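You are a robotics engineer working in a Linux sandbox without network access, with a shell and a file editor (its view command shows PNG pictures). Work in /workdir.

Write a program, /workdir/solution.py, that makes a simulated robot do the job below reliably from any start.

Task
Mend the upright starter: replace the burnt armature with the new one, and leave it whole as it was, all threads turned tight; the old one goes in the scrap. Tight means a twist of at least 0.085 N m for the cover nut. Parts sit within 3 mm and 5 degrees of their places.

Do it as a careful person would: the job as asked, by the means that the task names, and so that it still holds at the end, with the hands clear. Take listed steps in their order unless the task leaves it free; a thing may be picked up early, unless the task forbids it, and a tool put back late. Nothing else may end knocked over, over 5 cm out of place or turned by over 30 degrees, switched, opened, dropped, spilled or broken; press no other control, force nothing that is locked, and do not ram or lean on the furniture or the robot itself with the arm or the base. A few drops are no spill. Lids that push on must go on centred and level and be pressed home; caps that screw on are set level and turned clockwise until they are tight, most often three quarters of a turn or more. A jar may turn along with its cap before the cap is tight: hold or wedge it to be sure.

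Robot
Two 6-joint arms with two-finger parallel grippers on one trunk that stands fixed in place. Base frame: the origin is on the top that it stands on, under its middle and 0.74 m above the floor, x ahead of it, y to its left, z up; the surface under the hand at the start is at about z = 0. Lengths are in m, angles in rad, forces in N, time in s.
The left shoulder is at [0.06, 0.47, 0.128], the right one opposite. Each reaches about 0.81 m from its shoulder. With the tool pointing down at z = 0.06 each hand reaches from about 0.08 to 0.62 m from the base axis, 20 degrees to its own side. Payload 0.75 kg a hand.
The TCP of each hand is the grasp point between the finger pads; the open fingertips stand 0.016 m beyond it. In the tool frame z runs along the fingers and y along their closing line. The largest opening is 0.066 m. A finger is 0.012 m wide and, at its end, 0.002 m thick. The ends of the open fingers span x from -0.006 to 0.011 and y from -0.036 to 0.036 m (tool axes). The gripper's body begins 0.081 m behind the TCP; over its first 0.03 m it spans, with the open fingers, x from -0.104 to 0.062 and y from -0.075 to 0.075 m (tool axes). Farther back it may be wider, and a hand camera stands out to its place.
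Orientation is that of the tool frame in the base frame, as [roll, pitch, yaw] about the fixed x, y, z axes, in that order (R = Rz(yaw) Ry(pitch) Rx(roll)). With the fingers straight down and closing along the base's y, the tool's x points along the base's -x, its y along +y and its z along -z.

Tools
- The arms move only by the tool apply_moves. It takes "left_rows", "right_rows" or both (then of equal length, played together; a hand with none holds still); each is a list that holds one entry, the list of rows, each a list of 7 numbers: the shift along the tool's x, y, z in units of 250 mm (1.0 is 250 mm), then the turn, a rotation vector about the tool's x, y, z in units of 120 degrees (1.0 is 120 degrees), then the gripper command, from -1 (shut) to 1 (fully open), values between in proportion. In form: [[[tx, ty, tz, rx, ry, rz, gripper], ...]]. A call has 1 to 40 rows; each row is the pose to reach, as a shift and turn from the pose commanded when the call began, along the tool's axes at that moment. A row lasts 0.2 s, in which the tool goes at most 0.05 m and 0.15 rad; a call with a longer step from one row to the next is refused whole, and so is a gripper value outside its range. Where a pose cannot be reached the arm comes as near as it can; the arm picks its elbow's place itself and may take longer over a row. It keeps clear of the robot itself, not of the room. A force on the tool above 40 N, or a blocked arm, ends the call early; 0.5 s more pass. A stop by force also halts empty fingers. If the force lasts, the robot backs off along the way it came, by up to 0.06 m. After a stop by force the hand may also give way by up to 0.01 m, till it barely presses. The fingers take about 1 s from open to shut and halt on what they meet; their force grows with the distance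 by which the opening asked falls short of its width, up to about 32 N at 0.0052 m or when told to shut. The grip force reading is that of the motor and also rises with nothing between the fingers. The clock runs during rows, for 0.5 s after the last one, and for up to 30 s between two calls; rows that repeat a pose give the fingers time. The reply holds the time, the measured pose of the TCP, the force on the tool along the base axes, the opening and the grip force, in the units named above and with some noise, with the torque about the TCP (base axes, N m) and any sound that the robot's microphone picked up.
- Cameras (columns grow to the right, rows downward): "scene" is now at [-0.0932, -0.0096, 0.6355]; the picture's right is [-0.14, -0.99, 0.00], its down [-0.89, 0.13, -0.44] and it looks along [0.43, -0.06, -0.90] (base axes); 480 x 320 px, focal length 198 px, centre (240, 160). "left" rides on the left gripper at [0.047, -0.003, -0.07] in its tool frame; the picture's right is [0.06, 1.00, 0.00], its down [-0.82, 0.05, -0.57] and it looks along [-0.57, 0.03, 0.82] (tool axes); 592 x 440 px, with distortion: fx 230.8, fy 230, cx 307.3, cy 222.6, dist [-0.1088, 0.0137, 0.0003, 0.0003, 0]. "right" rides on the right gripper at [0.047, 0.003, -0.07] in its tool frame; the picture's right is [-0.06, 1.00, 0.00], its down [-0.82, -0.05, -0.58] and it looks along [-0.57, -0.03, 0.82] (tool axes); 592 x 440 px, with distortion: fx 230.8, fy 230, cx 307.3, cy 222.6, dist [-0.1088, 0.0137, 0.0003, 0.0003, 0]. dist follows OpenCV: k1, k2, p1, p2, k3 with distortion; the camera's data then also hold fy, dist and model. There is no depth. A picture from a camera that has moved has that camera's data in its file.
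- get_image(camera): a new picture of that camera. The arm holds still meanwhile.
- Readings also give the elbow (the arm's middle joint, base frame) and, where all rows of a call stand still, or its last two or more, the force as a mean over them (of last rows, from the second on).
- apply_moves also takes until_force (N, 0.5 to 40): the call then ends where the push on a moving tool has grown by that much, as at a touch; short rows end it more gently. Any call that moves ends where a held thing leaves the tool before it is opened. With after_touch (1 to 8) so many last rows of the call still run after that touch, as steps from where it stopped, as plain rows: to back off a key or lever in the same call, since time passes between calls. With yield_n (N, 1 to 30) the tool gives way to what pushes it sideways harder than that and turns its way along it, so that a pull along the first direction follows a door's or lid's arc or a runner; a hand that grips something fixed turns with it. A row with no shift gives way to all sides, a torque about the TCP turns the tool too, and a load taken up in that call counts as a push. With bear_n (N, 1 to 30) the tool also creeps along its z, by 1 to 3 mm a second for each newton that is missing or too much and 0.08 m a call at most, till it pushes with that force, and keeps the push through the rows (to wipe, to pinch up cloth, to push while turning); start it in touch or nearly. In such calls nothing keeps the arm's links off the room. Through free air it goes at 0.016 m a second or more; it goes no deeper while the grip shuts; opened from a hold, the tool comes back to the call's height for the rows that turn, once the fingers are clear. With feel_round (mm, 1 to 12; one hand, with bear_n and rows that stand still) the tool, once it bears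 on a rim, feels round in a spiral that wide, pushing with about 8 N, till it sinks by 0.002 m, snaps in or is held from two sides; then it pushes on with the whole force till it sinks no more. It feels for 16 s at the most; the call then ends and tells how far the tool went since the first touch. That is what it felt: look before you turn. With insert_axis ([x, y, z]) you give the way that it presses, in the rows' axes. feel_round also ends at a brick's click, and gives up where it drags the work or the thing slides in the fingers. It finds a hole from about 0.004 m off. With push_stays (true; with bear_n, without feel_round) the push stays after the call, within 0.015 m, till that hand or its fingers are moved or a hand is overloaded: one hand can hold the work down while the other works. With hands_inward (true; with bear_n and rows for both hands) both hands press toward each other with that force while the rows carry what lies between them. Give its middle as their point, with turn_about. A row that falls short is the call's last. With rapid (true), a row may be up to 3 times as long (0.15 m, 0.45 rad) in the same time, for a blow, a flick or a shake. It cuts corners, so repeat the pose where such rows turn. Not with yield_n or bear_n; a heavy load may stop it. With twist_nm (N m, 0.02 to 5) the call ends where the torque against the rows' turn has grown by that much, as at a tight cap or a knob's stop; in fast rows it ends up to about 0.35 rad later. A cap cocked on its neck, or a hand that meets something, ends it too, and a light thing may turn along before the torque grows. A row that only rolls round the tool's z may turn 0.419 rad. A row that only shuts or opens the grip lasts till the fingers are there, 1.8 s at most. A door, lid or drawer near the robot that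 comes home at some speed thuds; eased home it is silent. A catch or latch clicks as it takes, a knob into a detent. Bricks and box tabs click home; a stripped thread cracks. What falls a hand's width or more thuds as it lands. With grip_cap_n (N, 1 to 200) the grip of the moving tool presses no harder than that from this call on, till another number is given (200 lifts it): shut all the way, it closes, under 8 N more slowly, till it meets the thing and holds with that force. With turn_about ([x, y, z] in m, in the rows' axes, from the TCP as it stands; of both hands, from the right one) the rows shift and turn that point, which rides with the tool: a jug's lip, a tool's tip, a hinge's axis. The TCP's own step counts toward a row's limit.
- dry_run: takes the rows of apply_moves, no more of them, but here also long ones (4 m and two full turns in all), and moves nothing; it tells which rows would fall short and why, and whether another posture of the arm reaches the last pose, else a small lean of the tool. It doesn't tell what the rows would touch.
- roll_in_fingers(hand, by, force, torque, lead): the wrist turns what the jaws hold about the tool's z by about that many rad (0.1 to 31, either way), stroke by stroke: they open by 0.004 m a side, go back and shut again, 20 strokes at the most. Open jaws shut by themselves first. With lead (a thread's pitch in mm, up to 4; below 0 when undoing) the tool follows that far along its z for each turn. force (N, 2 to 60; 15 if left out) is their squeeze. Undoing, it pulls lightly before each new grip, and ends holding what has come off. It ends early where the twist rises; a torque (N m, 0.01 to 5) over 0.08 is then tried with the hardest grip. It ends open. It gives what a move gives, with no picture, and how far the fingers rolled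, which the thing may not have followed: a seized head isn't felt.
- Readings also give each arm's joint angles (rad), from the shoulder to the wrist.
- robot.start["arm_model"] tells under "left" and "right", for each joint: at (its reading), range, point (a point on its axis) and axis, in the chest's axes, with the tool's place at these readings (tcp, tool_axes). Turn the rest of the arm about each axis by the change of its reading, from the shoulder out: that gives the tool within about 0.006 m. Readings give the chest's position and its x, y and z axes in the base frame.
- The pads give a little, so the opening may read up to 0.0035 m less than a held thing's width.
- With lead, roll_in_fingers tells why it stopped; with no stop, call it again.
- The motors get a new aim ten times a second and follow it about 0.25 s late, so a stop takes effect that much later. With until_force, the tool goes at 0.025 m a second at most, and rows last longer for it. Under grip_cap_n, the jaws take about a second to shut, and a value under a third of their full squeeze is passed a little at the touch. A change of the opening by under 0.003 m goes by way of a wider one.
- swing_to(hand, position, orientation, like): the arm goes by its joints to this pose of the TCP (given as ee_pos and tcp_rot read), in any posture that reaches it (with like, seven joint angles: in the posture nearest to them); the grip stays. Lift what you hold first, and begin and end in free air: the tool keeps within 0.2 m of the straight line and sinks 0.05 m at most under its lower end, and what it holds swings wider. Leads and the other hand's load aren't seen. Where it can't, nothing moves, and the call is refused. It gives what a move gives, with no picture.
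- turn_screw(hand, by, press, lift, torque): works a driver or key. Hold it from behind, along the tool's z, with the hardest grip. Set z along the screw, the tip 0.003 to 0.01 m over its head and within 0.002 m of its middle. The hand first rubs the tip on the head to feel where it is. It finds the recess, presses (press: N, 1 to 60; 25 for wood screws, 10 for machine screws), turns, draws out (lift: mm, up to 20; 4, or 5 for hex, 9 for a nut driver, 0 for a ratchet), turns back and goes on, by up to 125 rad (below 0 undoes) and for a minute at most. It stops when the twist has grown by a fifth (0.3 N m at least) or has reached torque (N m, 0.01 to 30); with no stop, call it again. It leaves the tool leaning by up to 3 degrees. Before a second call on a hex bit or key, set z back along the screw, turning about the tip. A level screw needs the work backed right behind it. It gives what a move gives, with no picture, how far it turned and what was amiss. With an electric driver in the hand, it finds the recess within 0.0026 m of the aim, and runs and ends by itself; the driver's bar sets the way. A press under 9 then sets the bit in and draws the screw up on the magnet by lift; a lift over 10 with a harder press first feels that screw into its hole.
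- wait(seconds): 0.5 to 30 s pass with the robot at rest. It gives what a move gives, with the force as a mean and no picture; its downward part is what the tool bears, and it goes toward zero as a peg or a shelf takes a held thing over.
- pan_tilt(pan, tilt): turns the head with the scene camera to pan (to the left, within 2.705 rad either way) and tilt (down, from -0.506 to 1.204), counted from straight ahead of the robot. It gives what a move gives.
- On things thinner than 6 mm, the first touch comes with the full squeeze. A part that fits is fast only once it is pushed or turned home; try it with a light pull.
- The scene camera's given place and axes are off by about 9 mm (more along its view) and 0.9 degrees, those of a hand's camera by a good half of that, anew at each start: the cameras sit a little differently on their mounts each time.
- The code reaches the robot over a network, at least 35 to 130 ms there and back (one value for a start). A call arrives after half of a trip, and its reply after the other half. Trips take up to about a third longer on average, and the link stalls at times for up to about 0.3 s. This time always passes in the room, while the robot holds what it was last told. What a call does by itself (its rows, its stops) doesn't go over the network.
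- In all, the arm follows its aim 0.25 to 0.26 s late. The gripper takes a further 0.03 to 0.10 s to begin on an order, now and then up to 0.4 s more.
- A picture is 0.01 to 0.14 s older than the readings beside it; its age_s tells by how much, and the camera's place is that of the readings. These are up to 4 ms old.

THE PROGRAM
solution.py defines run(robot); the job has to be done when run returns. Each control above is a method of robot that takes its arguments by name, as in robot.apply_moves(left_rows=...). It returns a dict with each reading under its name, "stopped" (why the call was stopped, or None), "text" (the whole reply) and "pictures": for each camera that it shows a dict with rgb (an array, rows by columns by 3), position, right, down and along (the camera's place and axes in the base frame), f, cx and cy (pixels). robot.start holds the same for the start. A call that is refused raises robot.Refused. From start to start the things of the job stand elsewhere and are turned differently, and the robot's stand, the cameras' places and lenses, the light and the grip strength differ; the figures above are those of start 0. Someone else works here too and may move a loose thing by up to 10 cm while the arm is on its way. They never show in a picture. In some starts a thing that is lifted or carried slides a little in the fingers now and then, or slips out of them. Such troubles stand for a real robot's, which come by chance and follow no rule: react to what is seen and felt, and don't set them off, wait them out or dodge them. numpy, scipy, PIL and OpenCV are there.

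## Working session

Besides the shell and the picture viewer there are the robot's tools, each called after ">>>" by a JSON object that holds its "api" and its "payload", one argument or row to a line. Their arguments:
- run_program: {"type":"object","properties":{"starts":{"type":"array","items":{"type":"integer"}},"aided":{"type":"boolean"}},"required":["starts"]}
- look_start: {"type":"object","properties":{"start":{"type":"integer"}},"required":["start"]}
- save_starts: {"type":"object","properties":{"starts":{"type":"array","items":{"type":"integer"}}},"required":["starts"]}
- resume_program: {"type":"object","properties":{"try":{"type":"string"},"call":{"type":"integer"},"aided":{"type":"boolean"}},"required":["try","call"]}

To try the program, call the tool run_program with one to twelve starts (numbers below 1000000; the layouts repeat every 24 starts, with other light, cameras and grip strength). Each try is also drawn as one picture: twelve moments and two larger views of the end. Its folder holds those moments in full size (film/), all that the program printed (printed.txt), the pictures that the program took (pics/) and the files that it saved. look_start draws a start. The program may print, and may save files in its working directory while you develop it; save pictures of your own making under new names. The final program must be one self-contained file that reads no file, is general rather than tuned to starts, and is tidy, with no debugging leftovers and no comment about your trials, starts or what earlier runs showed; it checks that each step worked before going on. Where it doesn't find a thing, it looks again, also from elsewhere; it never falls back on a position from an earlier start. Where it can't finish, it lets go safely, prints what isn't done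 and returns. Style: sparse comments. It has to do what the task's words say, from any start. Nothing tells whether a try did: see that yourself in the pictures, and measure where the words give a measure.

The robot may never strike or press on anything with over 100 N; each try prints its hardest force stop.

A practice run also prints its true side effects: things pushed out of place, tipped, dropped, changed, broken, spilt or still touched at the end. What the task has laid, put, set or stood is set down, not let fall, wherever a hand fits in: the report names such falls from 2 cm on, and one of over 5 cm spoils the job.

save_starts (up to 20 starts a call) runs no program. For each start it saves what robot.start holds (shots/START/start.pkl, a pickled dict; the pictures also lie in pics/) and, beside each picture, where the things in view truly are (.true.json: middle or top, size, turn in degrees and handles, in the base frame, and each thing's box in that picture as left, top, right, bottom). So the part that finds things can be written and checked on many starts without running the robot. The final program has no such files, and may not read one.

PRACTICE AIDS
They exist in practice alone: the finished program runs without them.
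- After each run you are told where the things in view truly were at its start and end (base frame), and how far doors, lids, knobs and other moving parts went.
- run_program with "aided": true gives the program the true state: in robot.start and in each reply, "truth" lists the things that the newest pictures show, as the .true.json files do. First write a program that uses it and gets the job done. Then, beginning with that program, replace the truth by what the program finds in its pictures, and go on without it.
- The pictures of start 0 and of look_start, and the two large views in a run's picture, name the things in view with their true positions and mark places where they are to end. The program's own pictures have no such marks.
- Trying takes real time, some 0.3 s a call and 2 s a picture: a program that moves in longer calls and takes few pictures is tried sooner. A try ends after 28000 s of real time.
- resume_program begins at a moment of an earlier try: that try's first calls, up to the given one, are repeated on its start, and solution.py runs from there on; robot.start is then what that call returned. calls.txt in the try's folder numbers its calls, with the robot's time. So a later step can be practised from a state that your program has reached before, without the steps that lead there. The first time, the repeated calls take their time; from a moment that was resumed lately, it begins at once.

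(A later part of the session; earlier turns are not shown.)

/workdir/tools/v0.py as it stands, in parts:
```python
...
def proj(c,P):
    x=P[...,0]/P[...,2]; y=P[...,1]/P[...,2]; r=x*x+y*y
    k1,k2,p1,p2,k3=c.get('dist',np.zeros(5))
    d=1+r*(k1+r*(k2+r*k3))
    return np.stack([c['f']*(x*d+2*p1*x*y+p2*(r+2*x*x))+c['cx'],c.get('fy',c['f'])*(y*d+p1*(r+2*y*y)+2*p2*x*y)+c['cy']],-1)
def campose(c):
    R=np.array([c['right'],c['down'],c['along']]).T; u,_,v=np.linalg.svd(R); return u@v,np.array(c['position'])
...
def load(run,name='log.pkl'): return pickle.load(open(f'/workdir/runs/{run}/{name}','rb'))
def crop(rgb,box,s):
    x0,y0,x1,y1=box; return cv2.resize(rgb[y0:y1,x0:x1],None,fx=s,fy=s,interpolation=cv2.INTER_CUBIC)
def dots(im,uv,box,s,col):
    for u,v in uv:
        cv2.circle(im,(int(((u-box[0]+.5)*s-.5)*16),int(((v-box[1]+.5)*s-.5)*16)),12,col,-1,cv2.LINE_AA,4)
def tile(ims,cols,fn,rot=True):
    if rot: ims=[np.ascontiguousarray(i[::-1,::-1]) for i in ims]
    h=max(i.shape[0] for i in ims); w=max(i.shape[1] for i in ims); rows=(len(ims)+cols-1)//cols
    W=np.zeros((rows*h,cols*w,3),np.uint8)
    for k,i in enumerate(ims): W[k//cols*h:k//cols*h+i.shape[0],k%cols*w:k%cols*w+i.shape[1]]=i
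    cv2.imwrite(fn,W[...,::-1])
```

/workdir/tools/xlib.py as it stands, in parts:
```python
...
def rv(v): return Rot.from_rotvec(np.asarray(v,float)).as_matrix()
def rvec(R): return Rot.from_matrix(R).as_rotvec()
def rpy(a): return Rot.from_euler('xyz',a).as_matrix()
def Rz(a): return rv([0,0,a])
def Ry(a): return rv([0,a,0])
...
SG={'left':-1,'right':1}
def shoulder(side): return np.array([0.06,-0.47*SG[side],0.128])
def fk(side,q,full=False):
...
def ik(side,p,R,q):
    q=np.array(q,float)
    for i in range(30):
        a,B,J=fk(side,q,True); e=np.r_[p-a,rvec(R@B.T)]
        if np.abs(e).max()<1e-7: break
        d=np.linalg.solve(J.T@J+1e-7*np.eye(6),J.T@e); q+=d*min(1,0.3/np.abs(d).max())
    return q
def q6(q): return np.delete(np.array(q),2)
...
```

View /workdir/tmp/cal_005_start6.png

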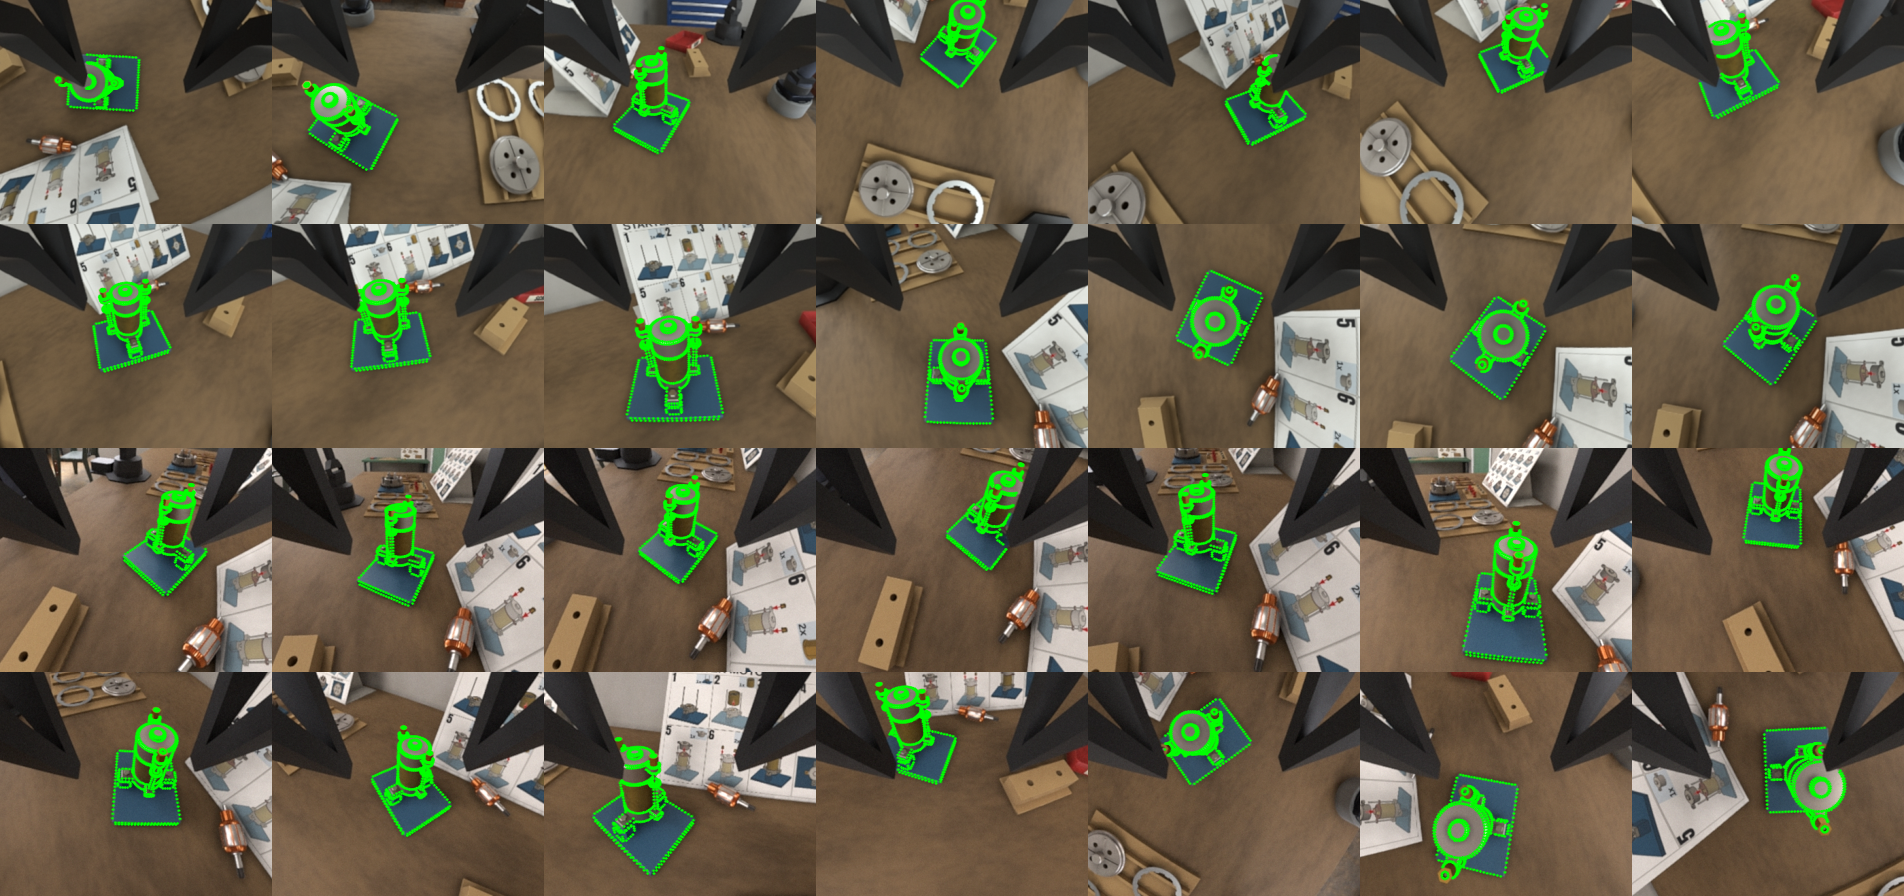

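```bash
cd /workdir/tools; cat > k2.py <<'E'
from v1 import *
import glob
np.set_printoptions(precision=2)
def grav(side,q):
    p,R,J=fk(side,q,True); A=J[3:].T
    sh=shoulder(side); R1=Rz(SG[side]*q[0])@Ry(q[1]); el=sh+R1@[.05955,0,.3]; wr=p-.19974*R[:,2]
    piv=[sh,sh,el,wr,wr,wr]; ms=[(0.8,(sh+el)/2*0+sh+.8*(el-sh),1),(.75,el+.55*(wr-el),2),(0.85,wr+R@[-0.005,0,.075],5)]
    t=np.zeros(6)
    for m,c,last in ms:
        for j in range(last+1): t[j]+=A[j]@np.cross(c-piv[j],[0,0,-9.81*m])
    return t
sets=[]
for fn in sorted(glob.glob('/workdir/tmp/cal_*.pkl')):
    h,out=pickle.load(open(fn,'rb'))
    for side in('left','right'):
        D=[]; Ms=[]
        for sd,c,r,cmd,R,t,e,n in out:
            if sd==side: Ms.append((rpy(r[side+'_tcp_rot']).T@campose(c)[0],rpy(r[side+'_tcp_rot']).T@(c['position']-r[side+'_ee_pos'])))
        Rm0=Rot.from_matrix([a for a,b in Ms]).mean().as_matrix(); tm0=np.mean([b for a,b in Ms],0)
        for sd,c,r,cmd,R,t,e,n in out:
            if sd!=side or e>.4: continue
            Rk=campose(c)[0]@Rm0.T; q=ik(side,np.array(r[side+'_ee_pos']),Rk,q6(r[side+'_joint angles'])); qc=ik(side,*cmd,q)
            tau=fk(side,q,True)[2].T@np.r_[r[side+'_ft_force'],r[side+'_torque']]
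            D.append((q,R,t,grav(side,q),qc-q,tau))
        sets.append((fn[-12:],side,h,Rm0,tm0,D)); print(side,np.degrees(rvec(Rm0)),tm0*1000)
def run(opt):
  allr=[]
  for name,side,h,Rm0,tm0,D in sets:
    S=np.r_[[.04]*6,[.01]*3,[.005]*3,[.0004]*2,.006,[.01 if 'base' in opt else 1e-6]*3,np.array([.01,.01,.05,.05])*(1 if 'grav' in opt else 1e-5),[.01 if 'back' in opt else 1e-7]*6,[.02 if 'tilt' in opt else 1e-7]*2]
    def f(y):
        x=y*S; Rs=Rz(np.radians(h['yaw'])+x[14]); ts=np.array(h['centre'])*[1,1,0]+[x[12],x[13],0]; out=[]
        for q,R,t,g,dq,tau in D:
            p,Rk=fk(side,q+x[:6]+np.r_[0,x[18:22],0]*g+x[22:28]*np.r_[np.sign(dq[0]),np.sign(g[1:5]),np.sign(dq[5])]); B=rv([x[28],x[29],0]); p=shoulder(side)+B@(p-shoulder(side)); Rk=B@Rk; Rc=Rk@Rm0@rv(x[6:9]); tc=p+Rk@(tm0+x[9:12])+x[15:18]
            Rt=Rs@R.T; tt=ts-Rt@t; P=ts+[0,0,.1]; out.append(np.r_[rvec(Rt@Rc.T)/.003,(Rt@Rc.T@(P-tc)+tt-P)/.0005])
        return np.r_[np.concatenate(out),y]
    s=least_squares(f,np.zeros(len(S)),loss='soft_l1'); x=s.x*S; r=f(s.x)[:-len(S)].reshape(-1,6); allr.append(r)
    print(name[-8:-4],side[0],'q',np.degrees(x[:6]),'mr',np.degrees(x[6:9]),'mt',x[9:12]*1e3,*(['base',x[15:18]*1e3] if 'base' in opt else []),*(['g',x[18:22]*1e3] if 'grav' in opt else []),*(['b',x[22:28]*1e3] if 'back' in opt else []),*(['t',x[28:30]*1e3] if 'tilt' in opt else []))
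  r=np.vstack(allr); print(opt,'median res deg',np.degrees(np.median(abs(r[:,:3]),0)*.003),'mm',np.median(abs(r[:,3:]),0)*.5,'90%',np.percentile(abs(r[:,3:]),90,axis=0)*.5)
if __name__=='__main__':
  for o in sys.argv[1:]: run(o)
E
python3 k2.py none base base,grav base,back
```

```text
left [-28.07 -26.46  83.7 ] [ 47.22  -2.88 -70.92]
right [-26.88 -28.58  90.26] [ 47.25   2.83 -69.61]
left [-28.14 -26.46  83.6 ] [ 46.98  -2.78 -70.66]
right [-26.88 -28.52  90.16] [ 47.31   2.86 -69.64]
left [-28.1  -26.45  83.58] [ 47.86  -2.71 -70.66]
right [-26.89 -28.51  90.16] [ 47.39   2.89 -69.49]
left [-28.09 -26.47  83.66] [ 47.2   -2.8  -70.72]
right [-26.85 -28.54  90.22] [ 47.22   2.88 -69.56]
art1 l q [ 0.19 -0.24  0.01  0.23 -0.55  1.25] mr [0.   0.48 0.16] mt [-0.99  1.46 -1.31]
art1 r q [ 0.63  0.36  0.02 -1.51 -0.39 -0.28] mr [0.67 0.17 0.06] mt [-8.45  2.31  3.92]
rt19 l q [ 1.46 -0.09  0.41 -2.73 -1.96  1.96] mr [0.05 0.19 0.01] mt [-4.86  0.56  5.73]
rt19 r q [ 0.01 -0.04  0.02  1.34 -1.23  2.38] mr [ 0.46 -0.22  0.03] mt [ 0.14 -4.74 -1.02]
art3 l q [-0.28 -0.33 -0.13  1.85 -0.78 -5.54] mr [ 0.21 -0.27  0.01] mt [-10.1   -1.14   3.  ]
art3 r q [ 0.03  0.36 -0.48 -0.78  0.76  2.4 ] mr [0.08 0.11 0.22] mt [-4.62 -0.66 -3.22]
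art6 l q [-1.04  0.85 -0.77 -0.72  3.38 -3.25] mr [0.17 0.08 0.17] mt [10.3   2.48 -3.7 ]
art6 r q [ 1.13  0.71 -0.79 -2.92  0.09 -3.64] mr [0.65 0.81 0.17] mt [-4.28  1.42  2.44]
none median res deg [0.07 0.08 0.09] mm [0.2  0.22 0.37] 90% [0.55 0.79 1.01]
art1 l q [ 0.01 -0.13 -0.31  0.23 -0.38  1.19] mr [-0.02  0.49  0.17] mt [-0.81  1.52 -1.53] base [-1.99  0.55 -1.12]
art1 r q [ 0.37  0.36 -0.08 -1.51 -0.31 -0.32] mr [0.67 0.18 0.06] mt [-8.43  2.26  3.64] base [-2.11  1.22 -0.83]
rt19 l q [ 1.15 -0.19  0.59 -2.74 -2.03  1.93] mr [0.04 0.18 0.  ] mt [-4.78  0.61  5.64] base [-1.83 -2.29  0.27]
rt19 r q [-0.44  0.33 -0.16  1.32 -1.4   2.34] mr [ 0.44 -0.22  0.03] mt [ 0.12 -4.77 -0.62] base [-5.36 -2.65  2.35]
art3 l q [-0.24 -0.07 -0.17  1.86 -1.01 -5.55] mr [ 0.22 -0.27  0.01] mt [-10.15  -1.05   3.73] base [-0.69  4.37  2.5 ]
art3 r q [ 0.14  0.35 -0.29 -0.78  0.61  2.39] mr [0.07 0.11 0.22] mt [-4.61 -0.68 -2.74] base [ 1.22 -0.09  1.48]
art6 l q [-0.49  0.66 -0.56 -0.73  3.38 -3.18] mr [0.16 0.08 0.17] mt [10.29  2.41 -3.74] base [ 5.12 -2.16 -0.26]
art6 r q [ 1.12  0.69 -0.8  -2.92  0.12 -3.64] mr [0.65 0.81 0.17] mt [-4.26  1.42  2.29] base [-0.01  0.23 -0.4 ]
base median res deg [0.07 0.09 0.09] mm [0.17 0.22 0.3 ] 90% [0.52 0.78 0.98]
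art1 l q [ 0.02 -0.31 -1.47  0.23 -0.34  1.2 ] mr [-0.    0.48  0.16] mt [-0.98  1.54 -0.05] base [-1.96  0.7  -0.  ] g [0.35 5.23 7.54 3.32]
art1 r q [ 0.36  0.07  0.16 -1.51 -0.31 -0.34] mr [0.67 0.19 0.07] mt [-8.46  2.18  4.27] base [-1.97  1.76 -0.62] g [ 0.37 -0.51  4.63  2.91]
rt19 l q [ 1.15 -0.07  0.38 -2.7  -2.03  1.93] mr [0.03 0.19 0.01] mt [-4.89  0.46  7.1 ] base [-1.71 -1.95  1.82] g [-0.23  0.78  8.82  0.11]
rt19 r q [-0.41 -0.01  0.43  1.29 -1.5   2.35] mr [ 0.43 -0.21  0.03] mt [ 0.2  -4.82 -0.8 ] base [-4.9  -1.94  2.24] g [ 0.38 -1.43 -3.06  0.33]
art3 l q [-0.24 -0.39  0.41  1.83 -1.03 -5.57] mr [ 0.26 -0.27  0.01] mt [-10.41  -1.05   5.11] base [-0.5   3.87  3.36] g [ 0.36 -1.94  9.51  7.63]
art3 r q [ 0.13  0.22 -0.34 -0.74  0.49  2.38] mr [0.06 0.11 0.22] mt [-4.78 -0.63  0.2 ] base [ 1.14 -0.54  4.66] g [ 0.34  0.36 12.97 19.28]
art6 l q [-0.43  0.08 -0.15 -0.74  3.27 -3.12] mr [0.21 0.07 0.16] mt [10.02  2.36 -2.53] base [ 6.   -2.92  0.76] g [ 0.88 -0.45  6.3  11.21]
art6 r q [ 1.14  0.21 -0.66 -2.91  0.07 -3.61] mr [0.65 0.83 0.17] mt [-4.25  1.36  3.2 ] base [0.4  0.61 0.27] g [0.76 0.22 5.81 5.49]
base,grav median res deg [0.05 0.07 0.09] mm [0.18 0.22 0.28] 90% [0.53 0.82 0.82]
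art1 l q [ 0.   -0.12 -0.29  0.23 -0.36  1.16] mr [-0.01  0.49  0.17] mt [-0.85  1.54 -1.31] base [-2.07  0.55 -0.84] b [-0.01 -0.13 -0.31  0.21 -0.39  0.62]
art1 r q [ 0.38  0.38 -0.11 -1.51 -0.31 -0.31] mr [0.67 0.17 0.06] mt [-8.44  2.3   3.54] base [-2.19  1.03 -0.79] b [-0.2   0.41 -0.12 -0.06  0.18 -0.23]
rt19 l q [ 1.12 -0.21  0.59 -2.74 -2.04  1.89] mr [0.03 0.18 0.  ] mt [-4.75  0.58  5.4 ] base [-1.88 -2.52 -0.01] b [ 0.22 -0.23  0.63  0.17 -0.52  0.63]
rt19 r q [-0.44  0.35 -0.2   1.28 -1.42  2.33] mr [ 0.44 -0.21  0.03] mt [ 0.16 -4.81 -0.61] base [-5.42 -2.88  2.43] b [ 0.1   0.38 -0.21 -0.88  0.65  0.48]
art3 l q [-0.22 -0.06 -0.16  1.85 -1.02 -5.51] mr [ 0.23 -0.26  0.01] mt [-10.27  -1.07   4.48] base [-0.7   4.53  3.26] b [ 0.23 -0.07 -0.18  0.6   0.53 -0.87]
art3 r q [ 0.12  0.37 -0.31 -0.77  0.59  2.38] mr [0.06 0.11 0.22] mt [-4.68 -0.62 -2.06] base [ 1.05 -0.27  2.32] b [-0.24  0.4  -0.34  0.78  0.91 -0.26]
art6 l q [-0.51  0.67 -0.54 -0.73  3.31 -3.14] mr [0.17 0.09 0.17] mt [10.28  2.41 -3.5 ] base [ 4.83 -2.06  0.28] b [-0.16  0.7  -0.57  0.05  0.91 -1.43]
art6 r q [ 1.1   0.7  -0.8  -2.91  0.06 -3.65] mr [0.66 0.82 0.17] mt [-4.28  1.45  2.47] base [-0.28  0.06 -0.02] b [-0.14  0.73 -0.83 -0.06  1.03 -0.31]
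base,back median res deg [0.07 0.08 0.08] mm [0.15 0.22 0.31] 90% [0.57 0.78 0.98]
```

```bash
cd /workdir/tools; python3 - <<'E'
from v1 import *
L=load('005_start1'); ims=[]
for tag,o,r,side,cmd in L[1:]:
    if tag=='finger' and side=='left':
        c=o['pictures'][side]; print(r['left_opening'])
        ims.append((255*(crop(c['rgb'],(0,140,592,440),1.6)/255)**.5).astype(np.uint8))
tile(ims,2,'/workdir/tmp/a.png',rot=False)
E
```

```text
0.0428
0.017
0.0
0.066
```

View /workdir/tmp/a.png

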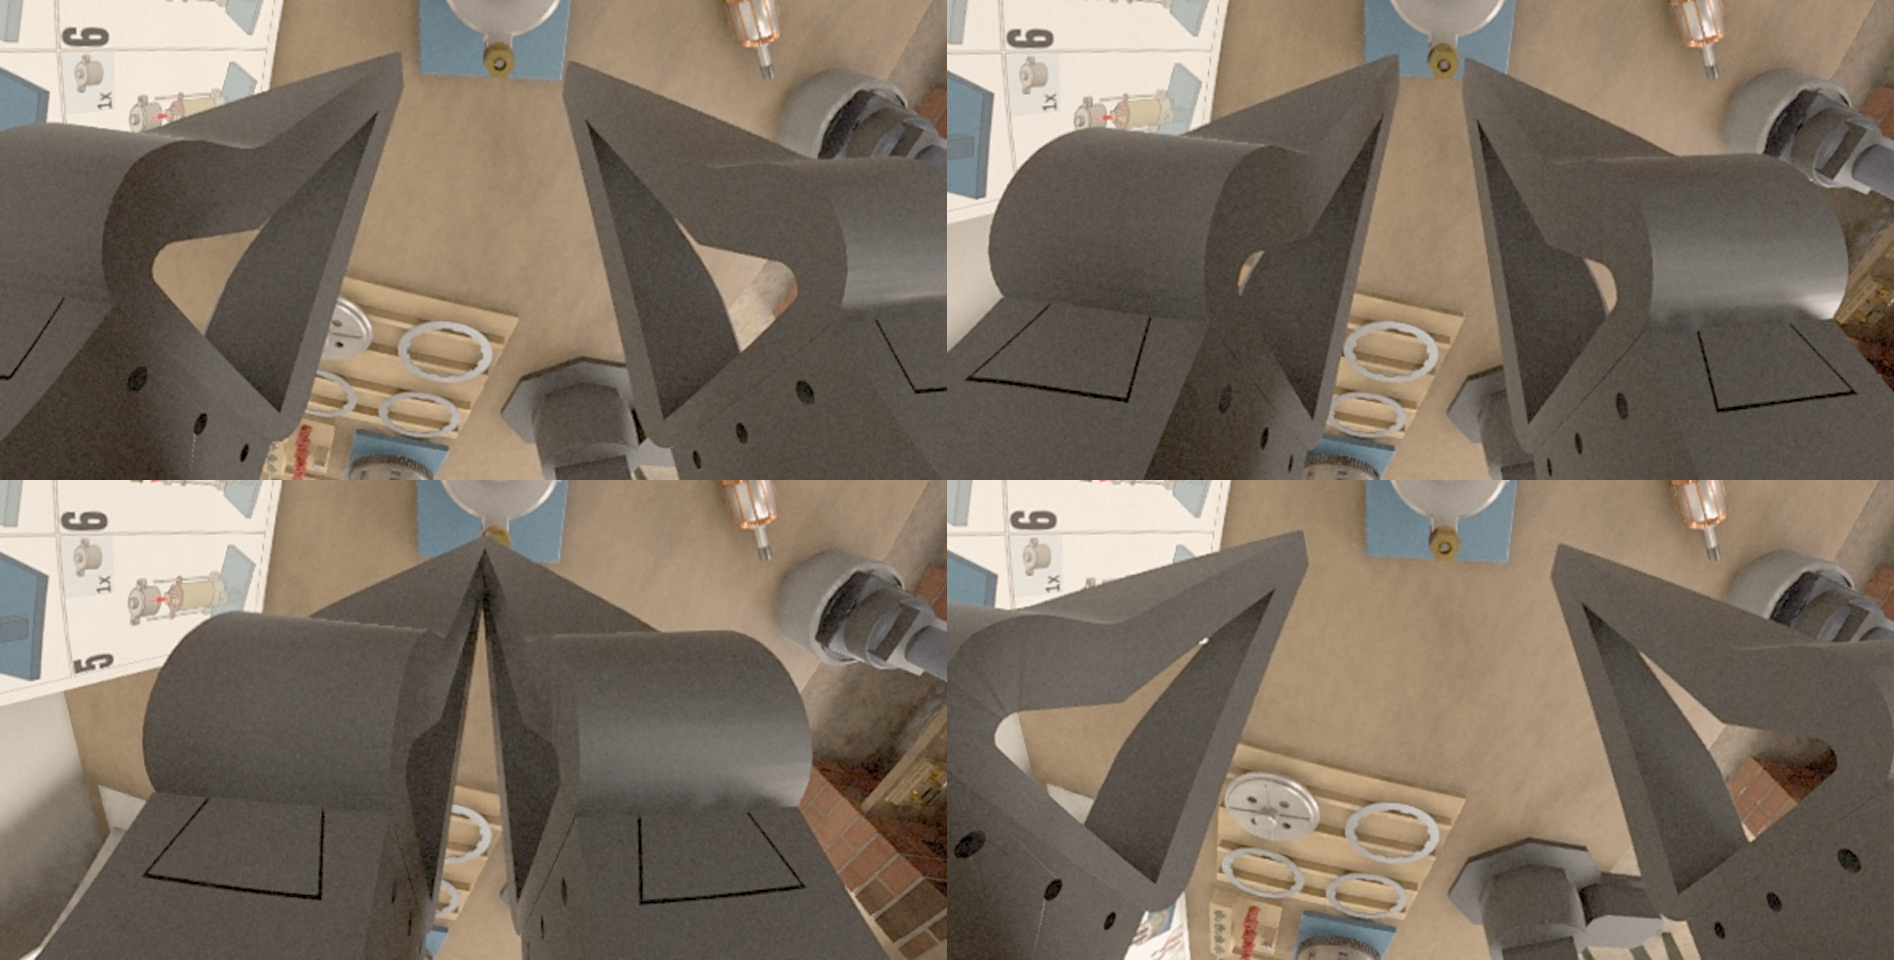

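```bash
cd /workdir/tools; cat > f1.py <<'E'
from v1 import *
np.set_printoptions(precision=2)
RM={'left':rv(np.radians([-28.10,-26.46,83.65])),'right':rv(np.radians([-26.87,-28.54,90.21]))}
TM={'left':np.array([47.25,-2.8,-70.1])/1e3,'right':np.array([47.25,2.85,-70.1])/1e3}
cal={('1','left'):([0,.48,.16],[-.98,1.54,-.05-.8]),('1','right'):([.67,.19,.07],[-8.46,2.18,4.27+.5]),('19','left'):([.03,.19,.01],[-4.89,.46,7.1-.6]),('19','right'):([.43,-.21,.03],[.2,-4.82,-.8+.5]),
('3','left'):([.26,-.27,.01],[-10.41+.6,-1.05,5.11-.6]),('3','right'):([.06,.11,.22],[-4.78,-.63,.2+.6]),('6','left'):([.21,.07,.16],[10.02,2.36,-2.53-.6]),('6','right'):([.65,.83,.17],[-4.25,1.36,3.2+.5])}
def unproj(c,uv):
    K=np.array([[c['f'],0,c['cx']],[0,c['fy'],c['cy']],[0,0,1]]); x=cv2.undistortPointsIter(np.array(uv,float).reshape(-1,1,2),K,c['dist'],None,None,(3,50,1e-9))[:,0]; return np.c_[x,np.ones(len(x))]
if __name__=='__main__':
 for (s,side),(mr,mt) in cal.items():
    L=load('005_start'+s); rays=[]
    for tag,o,r,sd,cmd in L[1:]:
        if tag=='finger' and sd==side and r[side+'_opening']>.01:
            c=o['pictures'][side]; g=cv2.GaussianBlur(c['rgb'],(0,0),.7).max(2); m=(g<55).astype(np.uint8)
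            n,l,st,_=cv2.connectedComponentsWithStats(m); 
            for sg,seed in((-1,(420,60)),(1,(420,540))):
                ys,xs=np.nonzero(l==l[seed]); k=(ys<260)&(abs(xs-307)<130)&(sg*(xs-307)>-15); ys,xs=ys[k],xs[k]
                if len(ys)==0: continue
                i=np.argmin(ys+sg*xs*.25); rays.append((sg,r[side+'_opening'],unproj(c,[xs[i],ys[i]-.5])[0]))
    Rc=RM[side]@rv(np.radians(mr)); tc=TM[side]+np.array(mt)/1e3
    def f(x): 
        o=[]
        for sg,op,d in rays:
            P=Rc.T@(np.array([x[0],x[1]+sg*(op/2+x[3]),x[2]])-tc); o+=list((P[:2]/P[2]-d[:2])*230)
        return o
    z=least_squares(f,[0,0,0.016,0],loss='soft_l1'); print(s,side,'tip',z.x*1e3,'res',np.abs(z.fun).mean().round(2),'mt',mt)
E
python3 f1.py
```

```text
1 left tip [ 8.57 -0.04 15.95  0.31] res 0.39 mt [-0.98, 1.54, -0.8500000000000001]
1 right tip [ 1.91 -1.27 26.76  5.9 ] res 24.0 mt [-8.46, 2.18, 4.77]
19 left tip [ 25.38  -2.28 -23.83  -9.89] res 42.77 mt [-4.89, 0.46, 6.5]
19 right tip [ 8.37  5.35 14.37 -4.58] res 40.45 mt [0.2, -4.82, -0.30000000000000004]
3 left tip [ 7.38 -0.03 18.92  0.57] res 2.56 mt [-9.81, -1.05, 4.510000000000001]
3 right tip [ 21.37   0.97 -15.24 -12.27] res 36.24 mt [-4.78, -0.63, 0.8]
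6 left tip [ 9.88  0.23 14.18 -0.07] res 21.94 mt [10.02, 2.36, -3.13]
6 right tip [ 8.53  0.1  13.43  0.08] res 7.08 mt [-4.25, 1.36, 3.7]
```

```bash
cd /workdir/tools; cat > f2.py <<'E'
from f1 import *
V=[]
for k,((s,side),(mr,mt)) in enumerate(cal.items()):
    L=load('005_start'+s)
    for tag,o,r,sd,cmd in L[1:]:
        if tag=='finger' and sd==side: V.append((k,side,o['pictures'][side],r[side+'_opening']))
M0=np.array([np.r_[np.radians(mr),np.array(mt)/1e3] for mr,mt in cal.values()])
# lines: inner far, tip, outer near
E=np.array([[-3,0,16,-10,5,-45],[8.5,0.2,16,-3,0.2,16],[8.5,1,16,10,18,-12]],float)
N=[16,5,12]
def pts(E,op):
    P=[];T=[];I=[]
    for sg in(-1,1):
        for j,(e,n) in enumerate(zip(E,N)):
            t=np.linspace(.08 if j!=1 else .2,.95 if j!=1 else .8,n)[:,None]; a=(e[:3]/1e3+[0,op/2,0])*[1,sg,1]; b=(e[3:]/1e3+[0,op/2,0])*[1,sg,1]
            P.append(a+t*(b-a)); T.append(np.tile((b-a)*sg*(-1 if j==2 else 1)*(1 if j!=1 else 1),(n,1))); I+=[j]*n
    return np.vstack(P),np.vstack(T),np.array(I)
def cam(side,m): return RM[side]@rv(m[:3]),TM[side]+m[3:]
def meas(c,side,m,E,op,w):
    P,T,I=pts(E,op); R,t=cam(side,m); uv=proj(c,(P-t)@R); d=proj(c,(P+.01*T-t)@R)-uv; n=np.c_[d[:,1],-d[:,0]]; n/=np.linalg.norm(n,axis=1)[:,None]
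    g=cv2.GaussianBlur(c['rgb'].astype(np.float32).mean(2),(0,0),.6); s=np.arange(-w-1,w+1.01,.5); Q=(uv[:,None]+s[None,:,None]*n[:,None]).astype(np.float32)
    pr=cv2.remap(g,Q[...,0],Q[...,1],cv2.INTER_CUBIC); gr=(pr[:,2:]-pr[:,:-2]); lo=np.minimum(pr[:,2:],pr[:,:-2]); s=s[1:-1]; a=np.abs(gr)
    i=np.clip((a/(lo+10)).argmax(1),2,len(s)-3); r=np.arange(len(i))
    for _ in range(2): i=np.clip(i+np.stack([a[r,i-1],a[r,i],a[r,i+1]],1).argmax(1)-1,1,len(s)-2)
    off=s[i]+.25*(a[r,i-1]-a[r,i+1])/np.minimum(a[r,i-1]-2*a[r,i]+a[r,i+1],-1e-6)
    ok=(a[r,i]>6)&((op>.01)|(I==2))
    return uv+off[:,None]*n,n,ok
M=M0.copy(); free=[(0,0),(0,1),(0,3),(0,4),(1,1),(1,2),(1,4),(1,5),(2,0),(2,1),(2,3),(2,4)]
for w in (14,10,6,3,2,2):
    Z=[meas(c,side,M[k],E,op,w) for k,side,c,op in V]
    def un(x):
        e=E.copy()
        for i,ij in enumerate(free): e[ij]+=x[i]
        return e,M+x[len(free):].reshape(-1,6)*1e-3
    def f(x):
        e,m=un(x); o=[]
        for (k,side,c,op),(z,n,ok) in zip(V,Z):
            R,t=cam(side,m[k]); o.append((((proj(c,(pts(e,op)[0]-t)@R)-z)*n).sum(1))[ok])
        return np.r_[np.concatenate(o),((m-M0)/[.002,.002,.002,.0003,.0003,.001]).ravel()*.5,x[:len(free)]*.02]
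    s=least_squares(f,np.zeros(len(free)+48),loss='soft_l1',f_scale=.3,max_nfev=15); E,M=un(s.x); print(w,np.median(abs(s.fun)))
print(E); print((M-M0)*1e3)
ims=[]
for k,side,c,op in V[:4]+V[12:16]:
    im=(255*(crop(c['rgb'],(150,150,470,400),1.5)/255)**.6).astype(np.uint8); R,t=cam(side,M[k]); dots(im,proj(c,(pts(E,op)[0]-t)@R),(150,150),1.5,(255,0,0)); ims.append(im)
tile(ims,4,'/workdir/tmp/a.png',rot=False)
E
python3 f2.py
```

```text
14 0.393282123743127
10 0.2690079996815449
6 0.17346755830394756
3 0.15134846976382538
2 0.14804753969919388
2 0.15116766024150838
[[ -1.57  -0.05  16.   -23.92   6.24 -45.  ]
 [  8.5    0.01  16.71  -3.    -0.17  16.28]
 [  8.99   0.42  16.    14.66  12.43 -12.  ]]
[[-0.4   0.34  3.36  0.01 -0.15 -0.36]
 [ 1.47 -1.83  0.56  0.08  0.28  1.2 ]
 [-0.02  6.46 -6.74 -0.12 -0.36 -0.2 ]
 [-0.17 -3.28  0.74 -0.15  0.43  2.14]
 [ 0.23  2.48  0.98  0.61 -0.15 -1.84]
 [ 0.02 -7.    4.47  0.28  0.65 -1.98]
 [-1.16  6.05 -8.1  -0.33 -0.9  -0.  ]
 [-0.04 -6.77  3.48 -0.04  0.81  1.1 ]]
```

View /workdir/tmp/a.png

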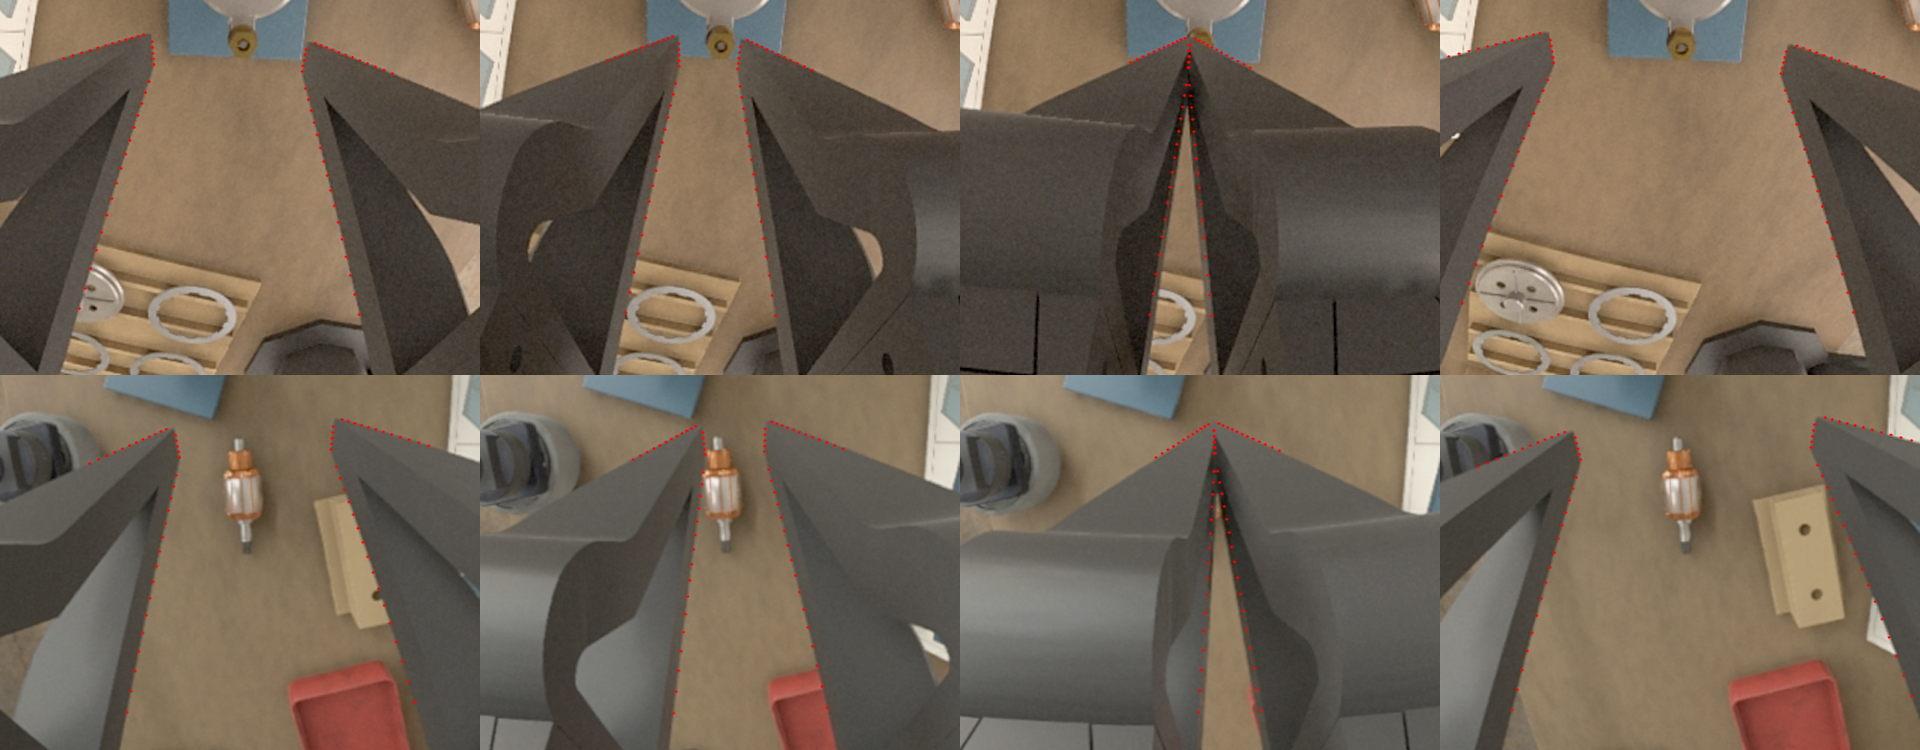

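```bash
cd /workdir; ls; ls tools runs; cat tools/xlib.py
```

```text
pics
runs
shots
solution.py
start0
tmp
tools
runs:
003_start0
004_start0
005_start1
005_start19
005_start3
005_start6

tools:
c1.py
f1.py
f2.py
fk0.py
g1.py
g2.py
k1.py
k2.py
lay.py
mont.py
v0.py
v1.py
x1.py
x2.py
x3.py
xlib.py
import time, pickle, json
import numpy as np, cv2
from scipy.spatial.transform import Rotation as Rot

def rv(v): return Rot.from_rotvec(np.asarray(v,float)).as_matrix()
def rvec(R): return Rot.from_matrix(R).as_rotvec()
def rpy(a): return Rot.from_euler('xyz',a).as_matrix()
def Rz(a): return rv([0,0,a])
def Ry(a): return rv([0,a,0])
def Rx(a): return rv([a,0,0])
DOWN=np.diag([-1.,1,-1])
def down(yaw=0,pitch=0): return Rz(yaw)@Ry(-pitch)@DOWN
np.set_printoptions(precision=4,suppress=True,linewidth=160)
LOG=[]
class Arm:
    def __init__(s,robot,side):
        s.r=robot; s.side=side; s.read(robot.start); s.cp=s.p.copy(); s.cR=s.R.copy(); s.g=1.0
    def read(s,o):
        s.o=o; k=s.side
        s.p=np.array(o[k+'_ee_pos']); s.R=rpy(o[k+'_tcp_rot']); s.q=np.array(o[k+'_joint angles'])
        s.F=np.array(o[k+'_ft_force']); s.T=np.array(o[k+'_torque']); s.open=o[k+'_opening']; s.ff=o[k+'_finger_force']
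    def row(s,p,R,g):
        return [*map(float,s.cR.T@(p-s.cp)/0.25),*map(float,rvec(s.cR.T@R)/(2*np.pi/3)),float(g)]
    def move(s,p=None,R=None,g=None,step=0.04,astep=0.13,hold=0,**kw):
        p=s.cp if p is None else np.array(p,float); R=s.cR if R is None else R; g=s.g if g is None else g
        w=rvec(s.cR.T@R); n=max(1,int(np.ceil(max(np.linalg.norm(p-s.cp)/step,np.linalg.norm(w)/astep))))
        P=[(s.cp+(p-s.cp)*(i+1)/n,s.cR@rv(w*(i+1)/n)) for i in range(n)]+[(p,R)]*hold
        for i in range(0,len(P),38):
            o=s.r.apply_moves(**{s.side+'_rows':[[s.row(a,b,g) for a,b in P[i:i+38]]]},**kw)
            s.cp,s.cR=P[i:i+38][-1]; s.g=g; s.read(o)
            if o['stopped']:
                print('STOP',o['stopped']); s.cp=s.p.copy(); s.cR=s.R.copy(); break
        return o
    def say(s,tag=''):
        print(tag,s.side,'t',s.o['t'],'p',s.p,'dp',(s.p-s.cp)*1000,'dR',np.degrees(rvec(s.R@s.cR.T)).round(2),'F',s.F,'T',s.T,'op',s.open,'ff',s.ff,'q',s.q)
    def pic(s,tag='',cam=None):
        o=s.r.get_image(camera=cam or s.side); 
        LOG.append((tag,o)); 
        if s.side+'_ee_pos' in o: s.read(o)
        return o
def things(o): 
    t=o.get('truth'); return t
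def dump():
    pickle.dump(LOG,open('log.pkl','wb'))
SG={'left':-1,'right':1}
def shoulder(side): return np.array([0.06,-0.47*SG[side],0.128])
def fk(side,q,full=False):
    s=SG[side]; A=[];P=[]
    p=shoulder(side); R=Rz(s*q[0]); A.append(np.array([0,0,s*1.])); P.append(p)
    A.append(R[:,1]); P.append(p); R=R@Ry(q[1]); p=p+R@[0.05955,0,0.3]
    A.append(R[:,1]); P.append(p); R=R@Ry(q[2]); p=p+R@[0,0,0.3]
    A.append(s*R[:,2]); P.append(p); R=R@Rz(s*q[3])
    A.append(R[:,1]); P.append(p); R=R@Ry(q[4])
    A.append(s*R[:,2]); P.append(p); R=R@Rz(s*q[5]); p=p+R@[0,0,0.19974]
    if full:
        A=np.array(A); J=np.vstack([np.cross(A,p-np.array(P)).T,A.T]); return p,R,J
    return p,R
def ik(side,p,R,q):
    q=np.array(q,float)
    for i in range(30):
        a,B,J=fk(side,q,True); e=np.r_[p-a,rvec(R@B.T)]
        if np.abs(e).max()<1e-7: break
        d=np.linalg.solve(J.T@J+1e-7*np.eye(6),J.T@e); q+=d*min(1,0.3/np.abs(d).max())
    return q
def q6(q): return np.delete(np.array(q),2)
LO=np.array([-3.054,-1.815,0.035,-3.054,-1.832,-3.054]); HI=np.array([3.054,1.221,3.106,3.054,2.199,3.054])
def ikc(side,p,R):
    s=SG[side]; d=p-0.19974*R[:,2]-shoulder(side); th=np.arctan2(d[1],d[0]); r=np.hypot(*d[:2])
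    L1=np.hypot(.05955,.3); a0=np.arctan2(.05955,.3); c=(r*r+d[2]**2-L1*L1-.09)/(.6*L1)
    if abs(c)>0.99: return None
    g=np.arccos(c); q2=np.arctan2(r,d[2])-np.arctan2(.3*np.sin(g),L1+.3*c)-a0; q3=g+a0
    W=(Rz(th)@Ry(q2+q3)).T@R
    q=np.array([s*th,q2,q3,s*np.arctan2(W[1,2],W[0,2]),np.arccos(W[2,2]),s*np.arctan2(W[2,1],-W[2,0])])
    return q if (q>LO+.05).all() and (q<HI-.05).all() and q[4]>.25 else None
def jmove(A,q,g=None,hold=1):
    q0=ik(A.side,A.cp,A.cR,q6(A.q)); n=max(1,int(np.ceil(np.abs(q-q0).sum()/0.13)))
    while True:
        P=[fk(A.side,q0+(q-q0)*i/n) for i in range(n+1)]
        if max(np.linalg.norm(a[0]-b[0]) for a,b in zip(P,P[1:]))<.045: break
        n+=1
    P=P[1:]+[P[-1]]*hold; g=A.g if g is None else g
    while P:
        k=1
        while k<min(len(P),38) and np.linalg.norm(rvec(A.cR.T@P[k][1]))<2.0: k+=1
        o=A.r.apply_moves(**{A.side+'_rows':[[A.row(a,b,g) for a,b in P[:k]]]}); A.cp,A.cR=P[k-1]; A.g=g; A.read(o); P=P[k:]
        if o['stopped']: print('STOP',o['stopped'])
    return o
```

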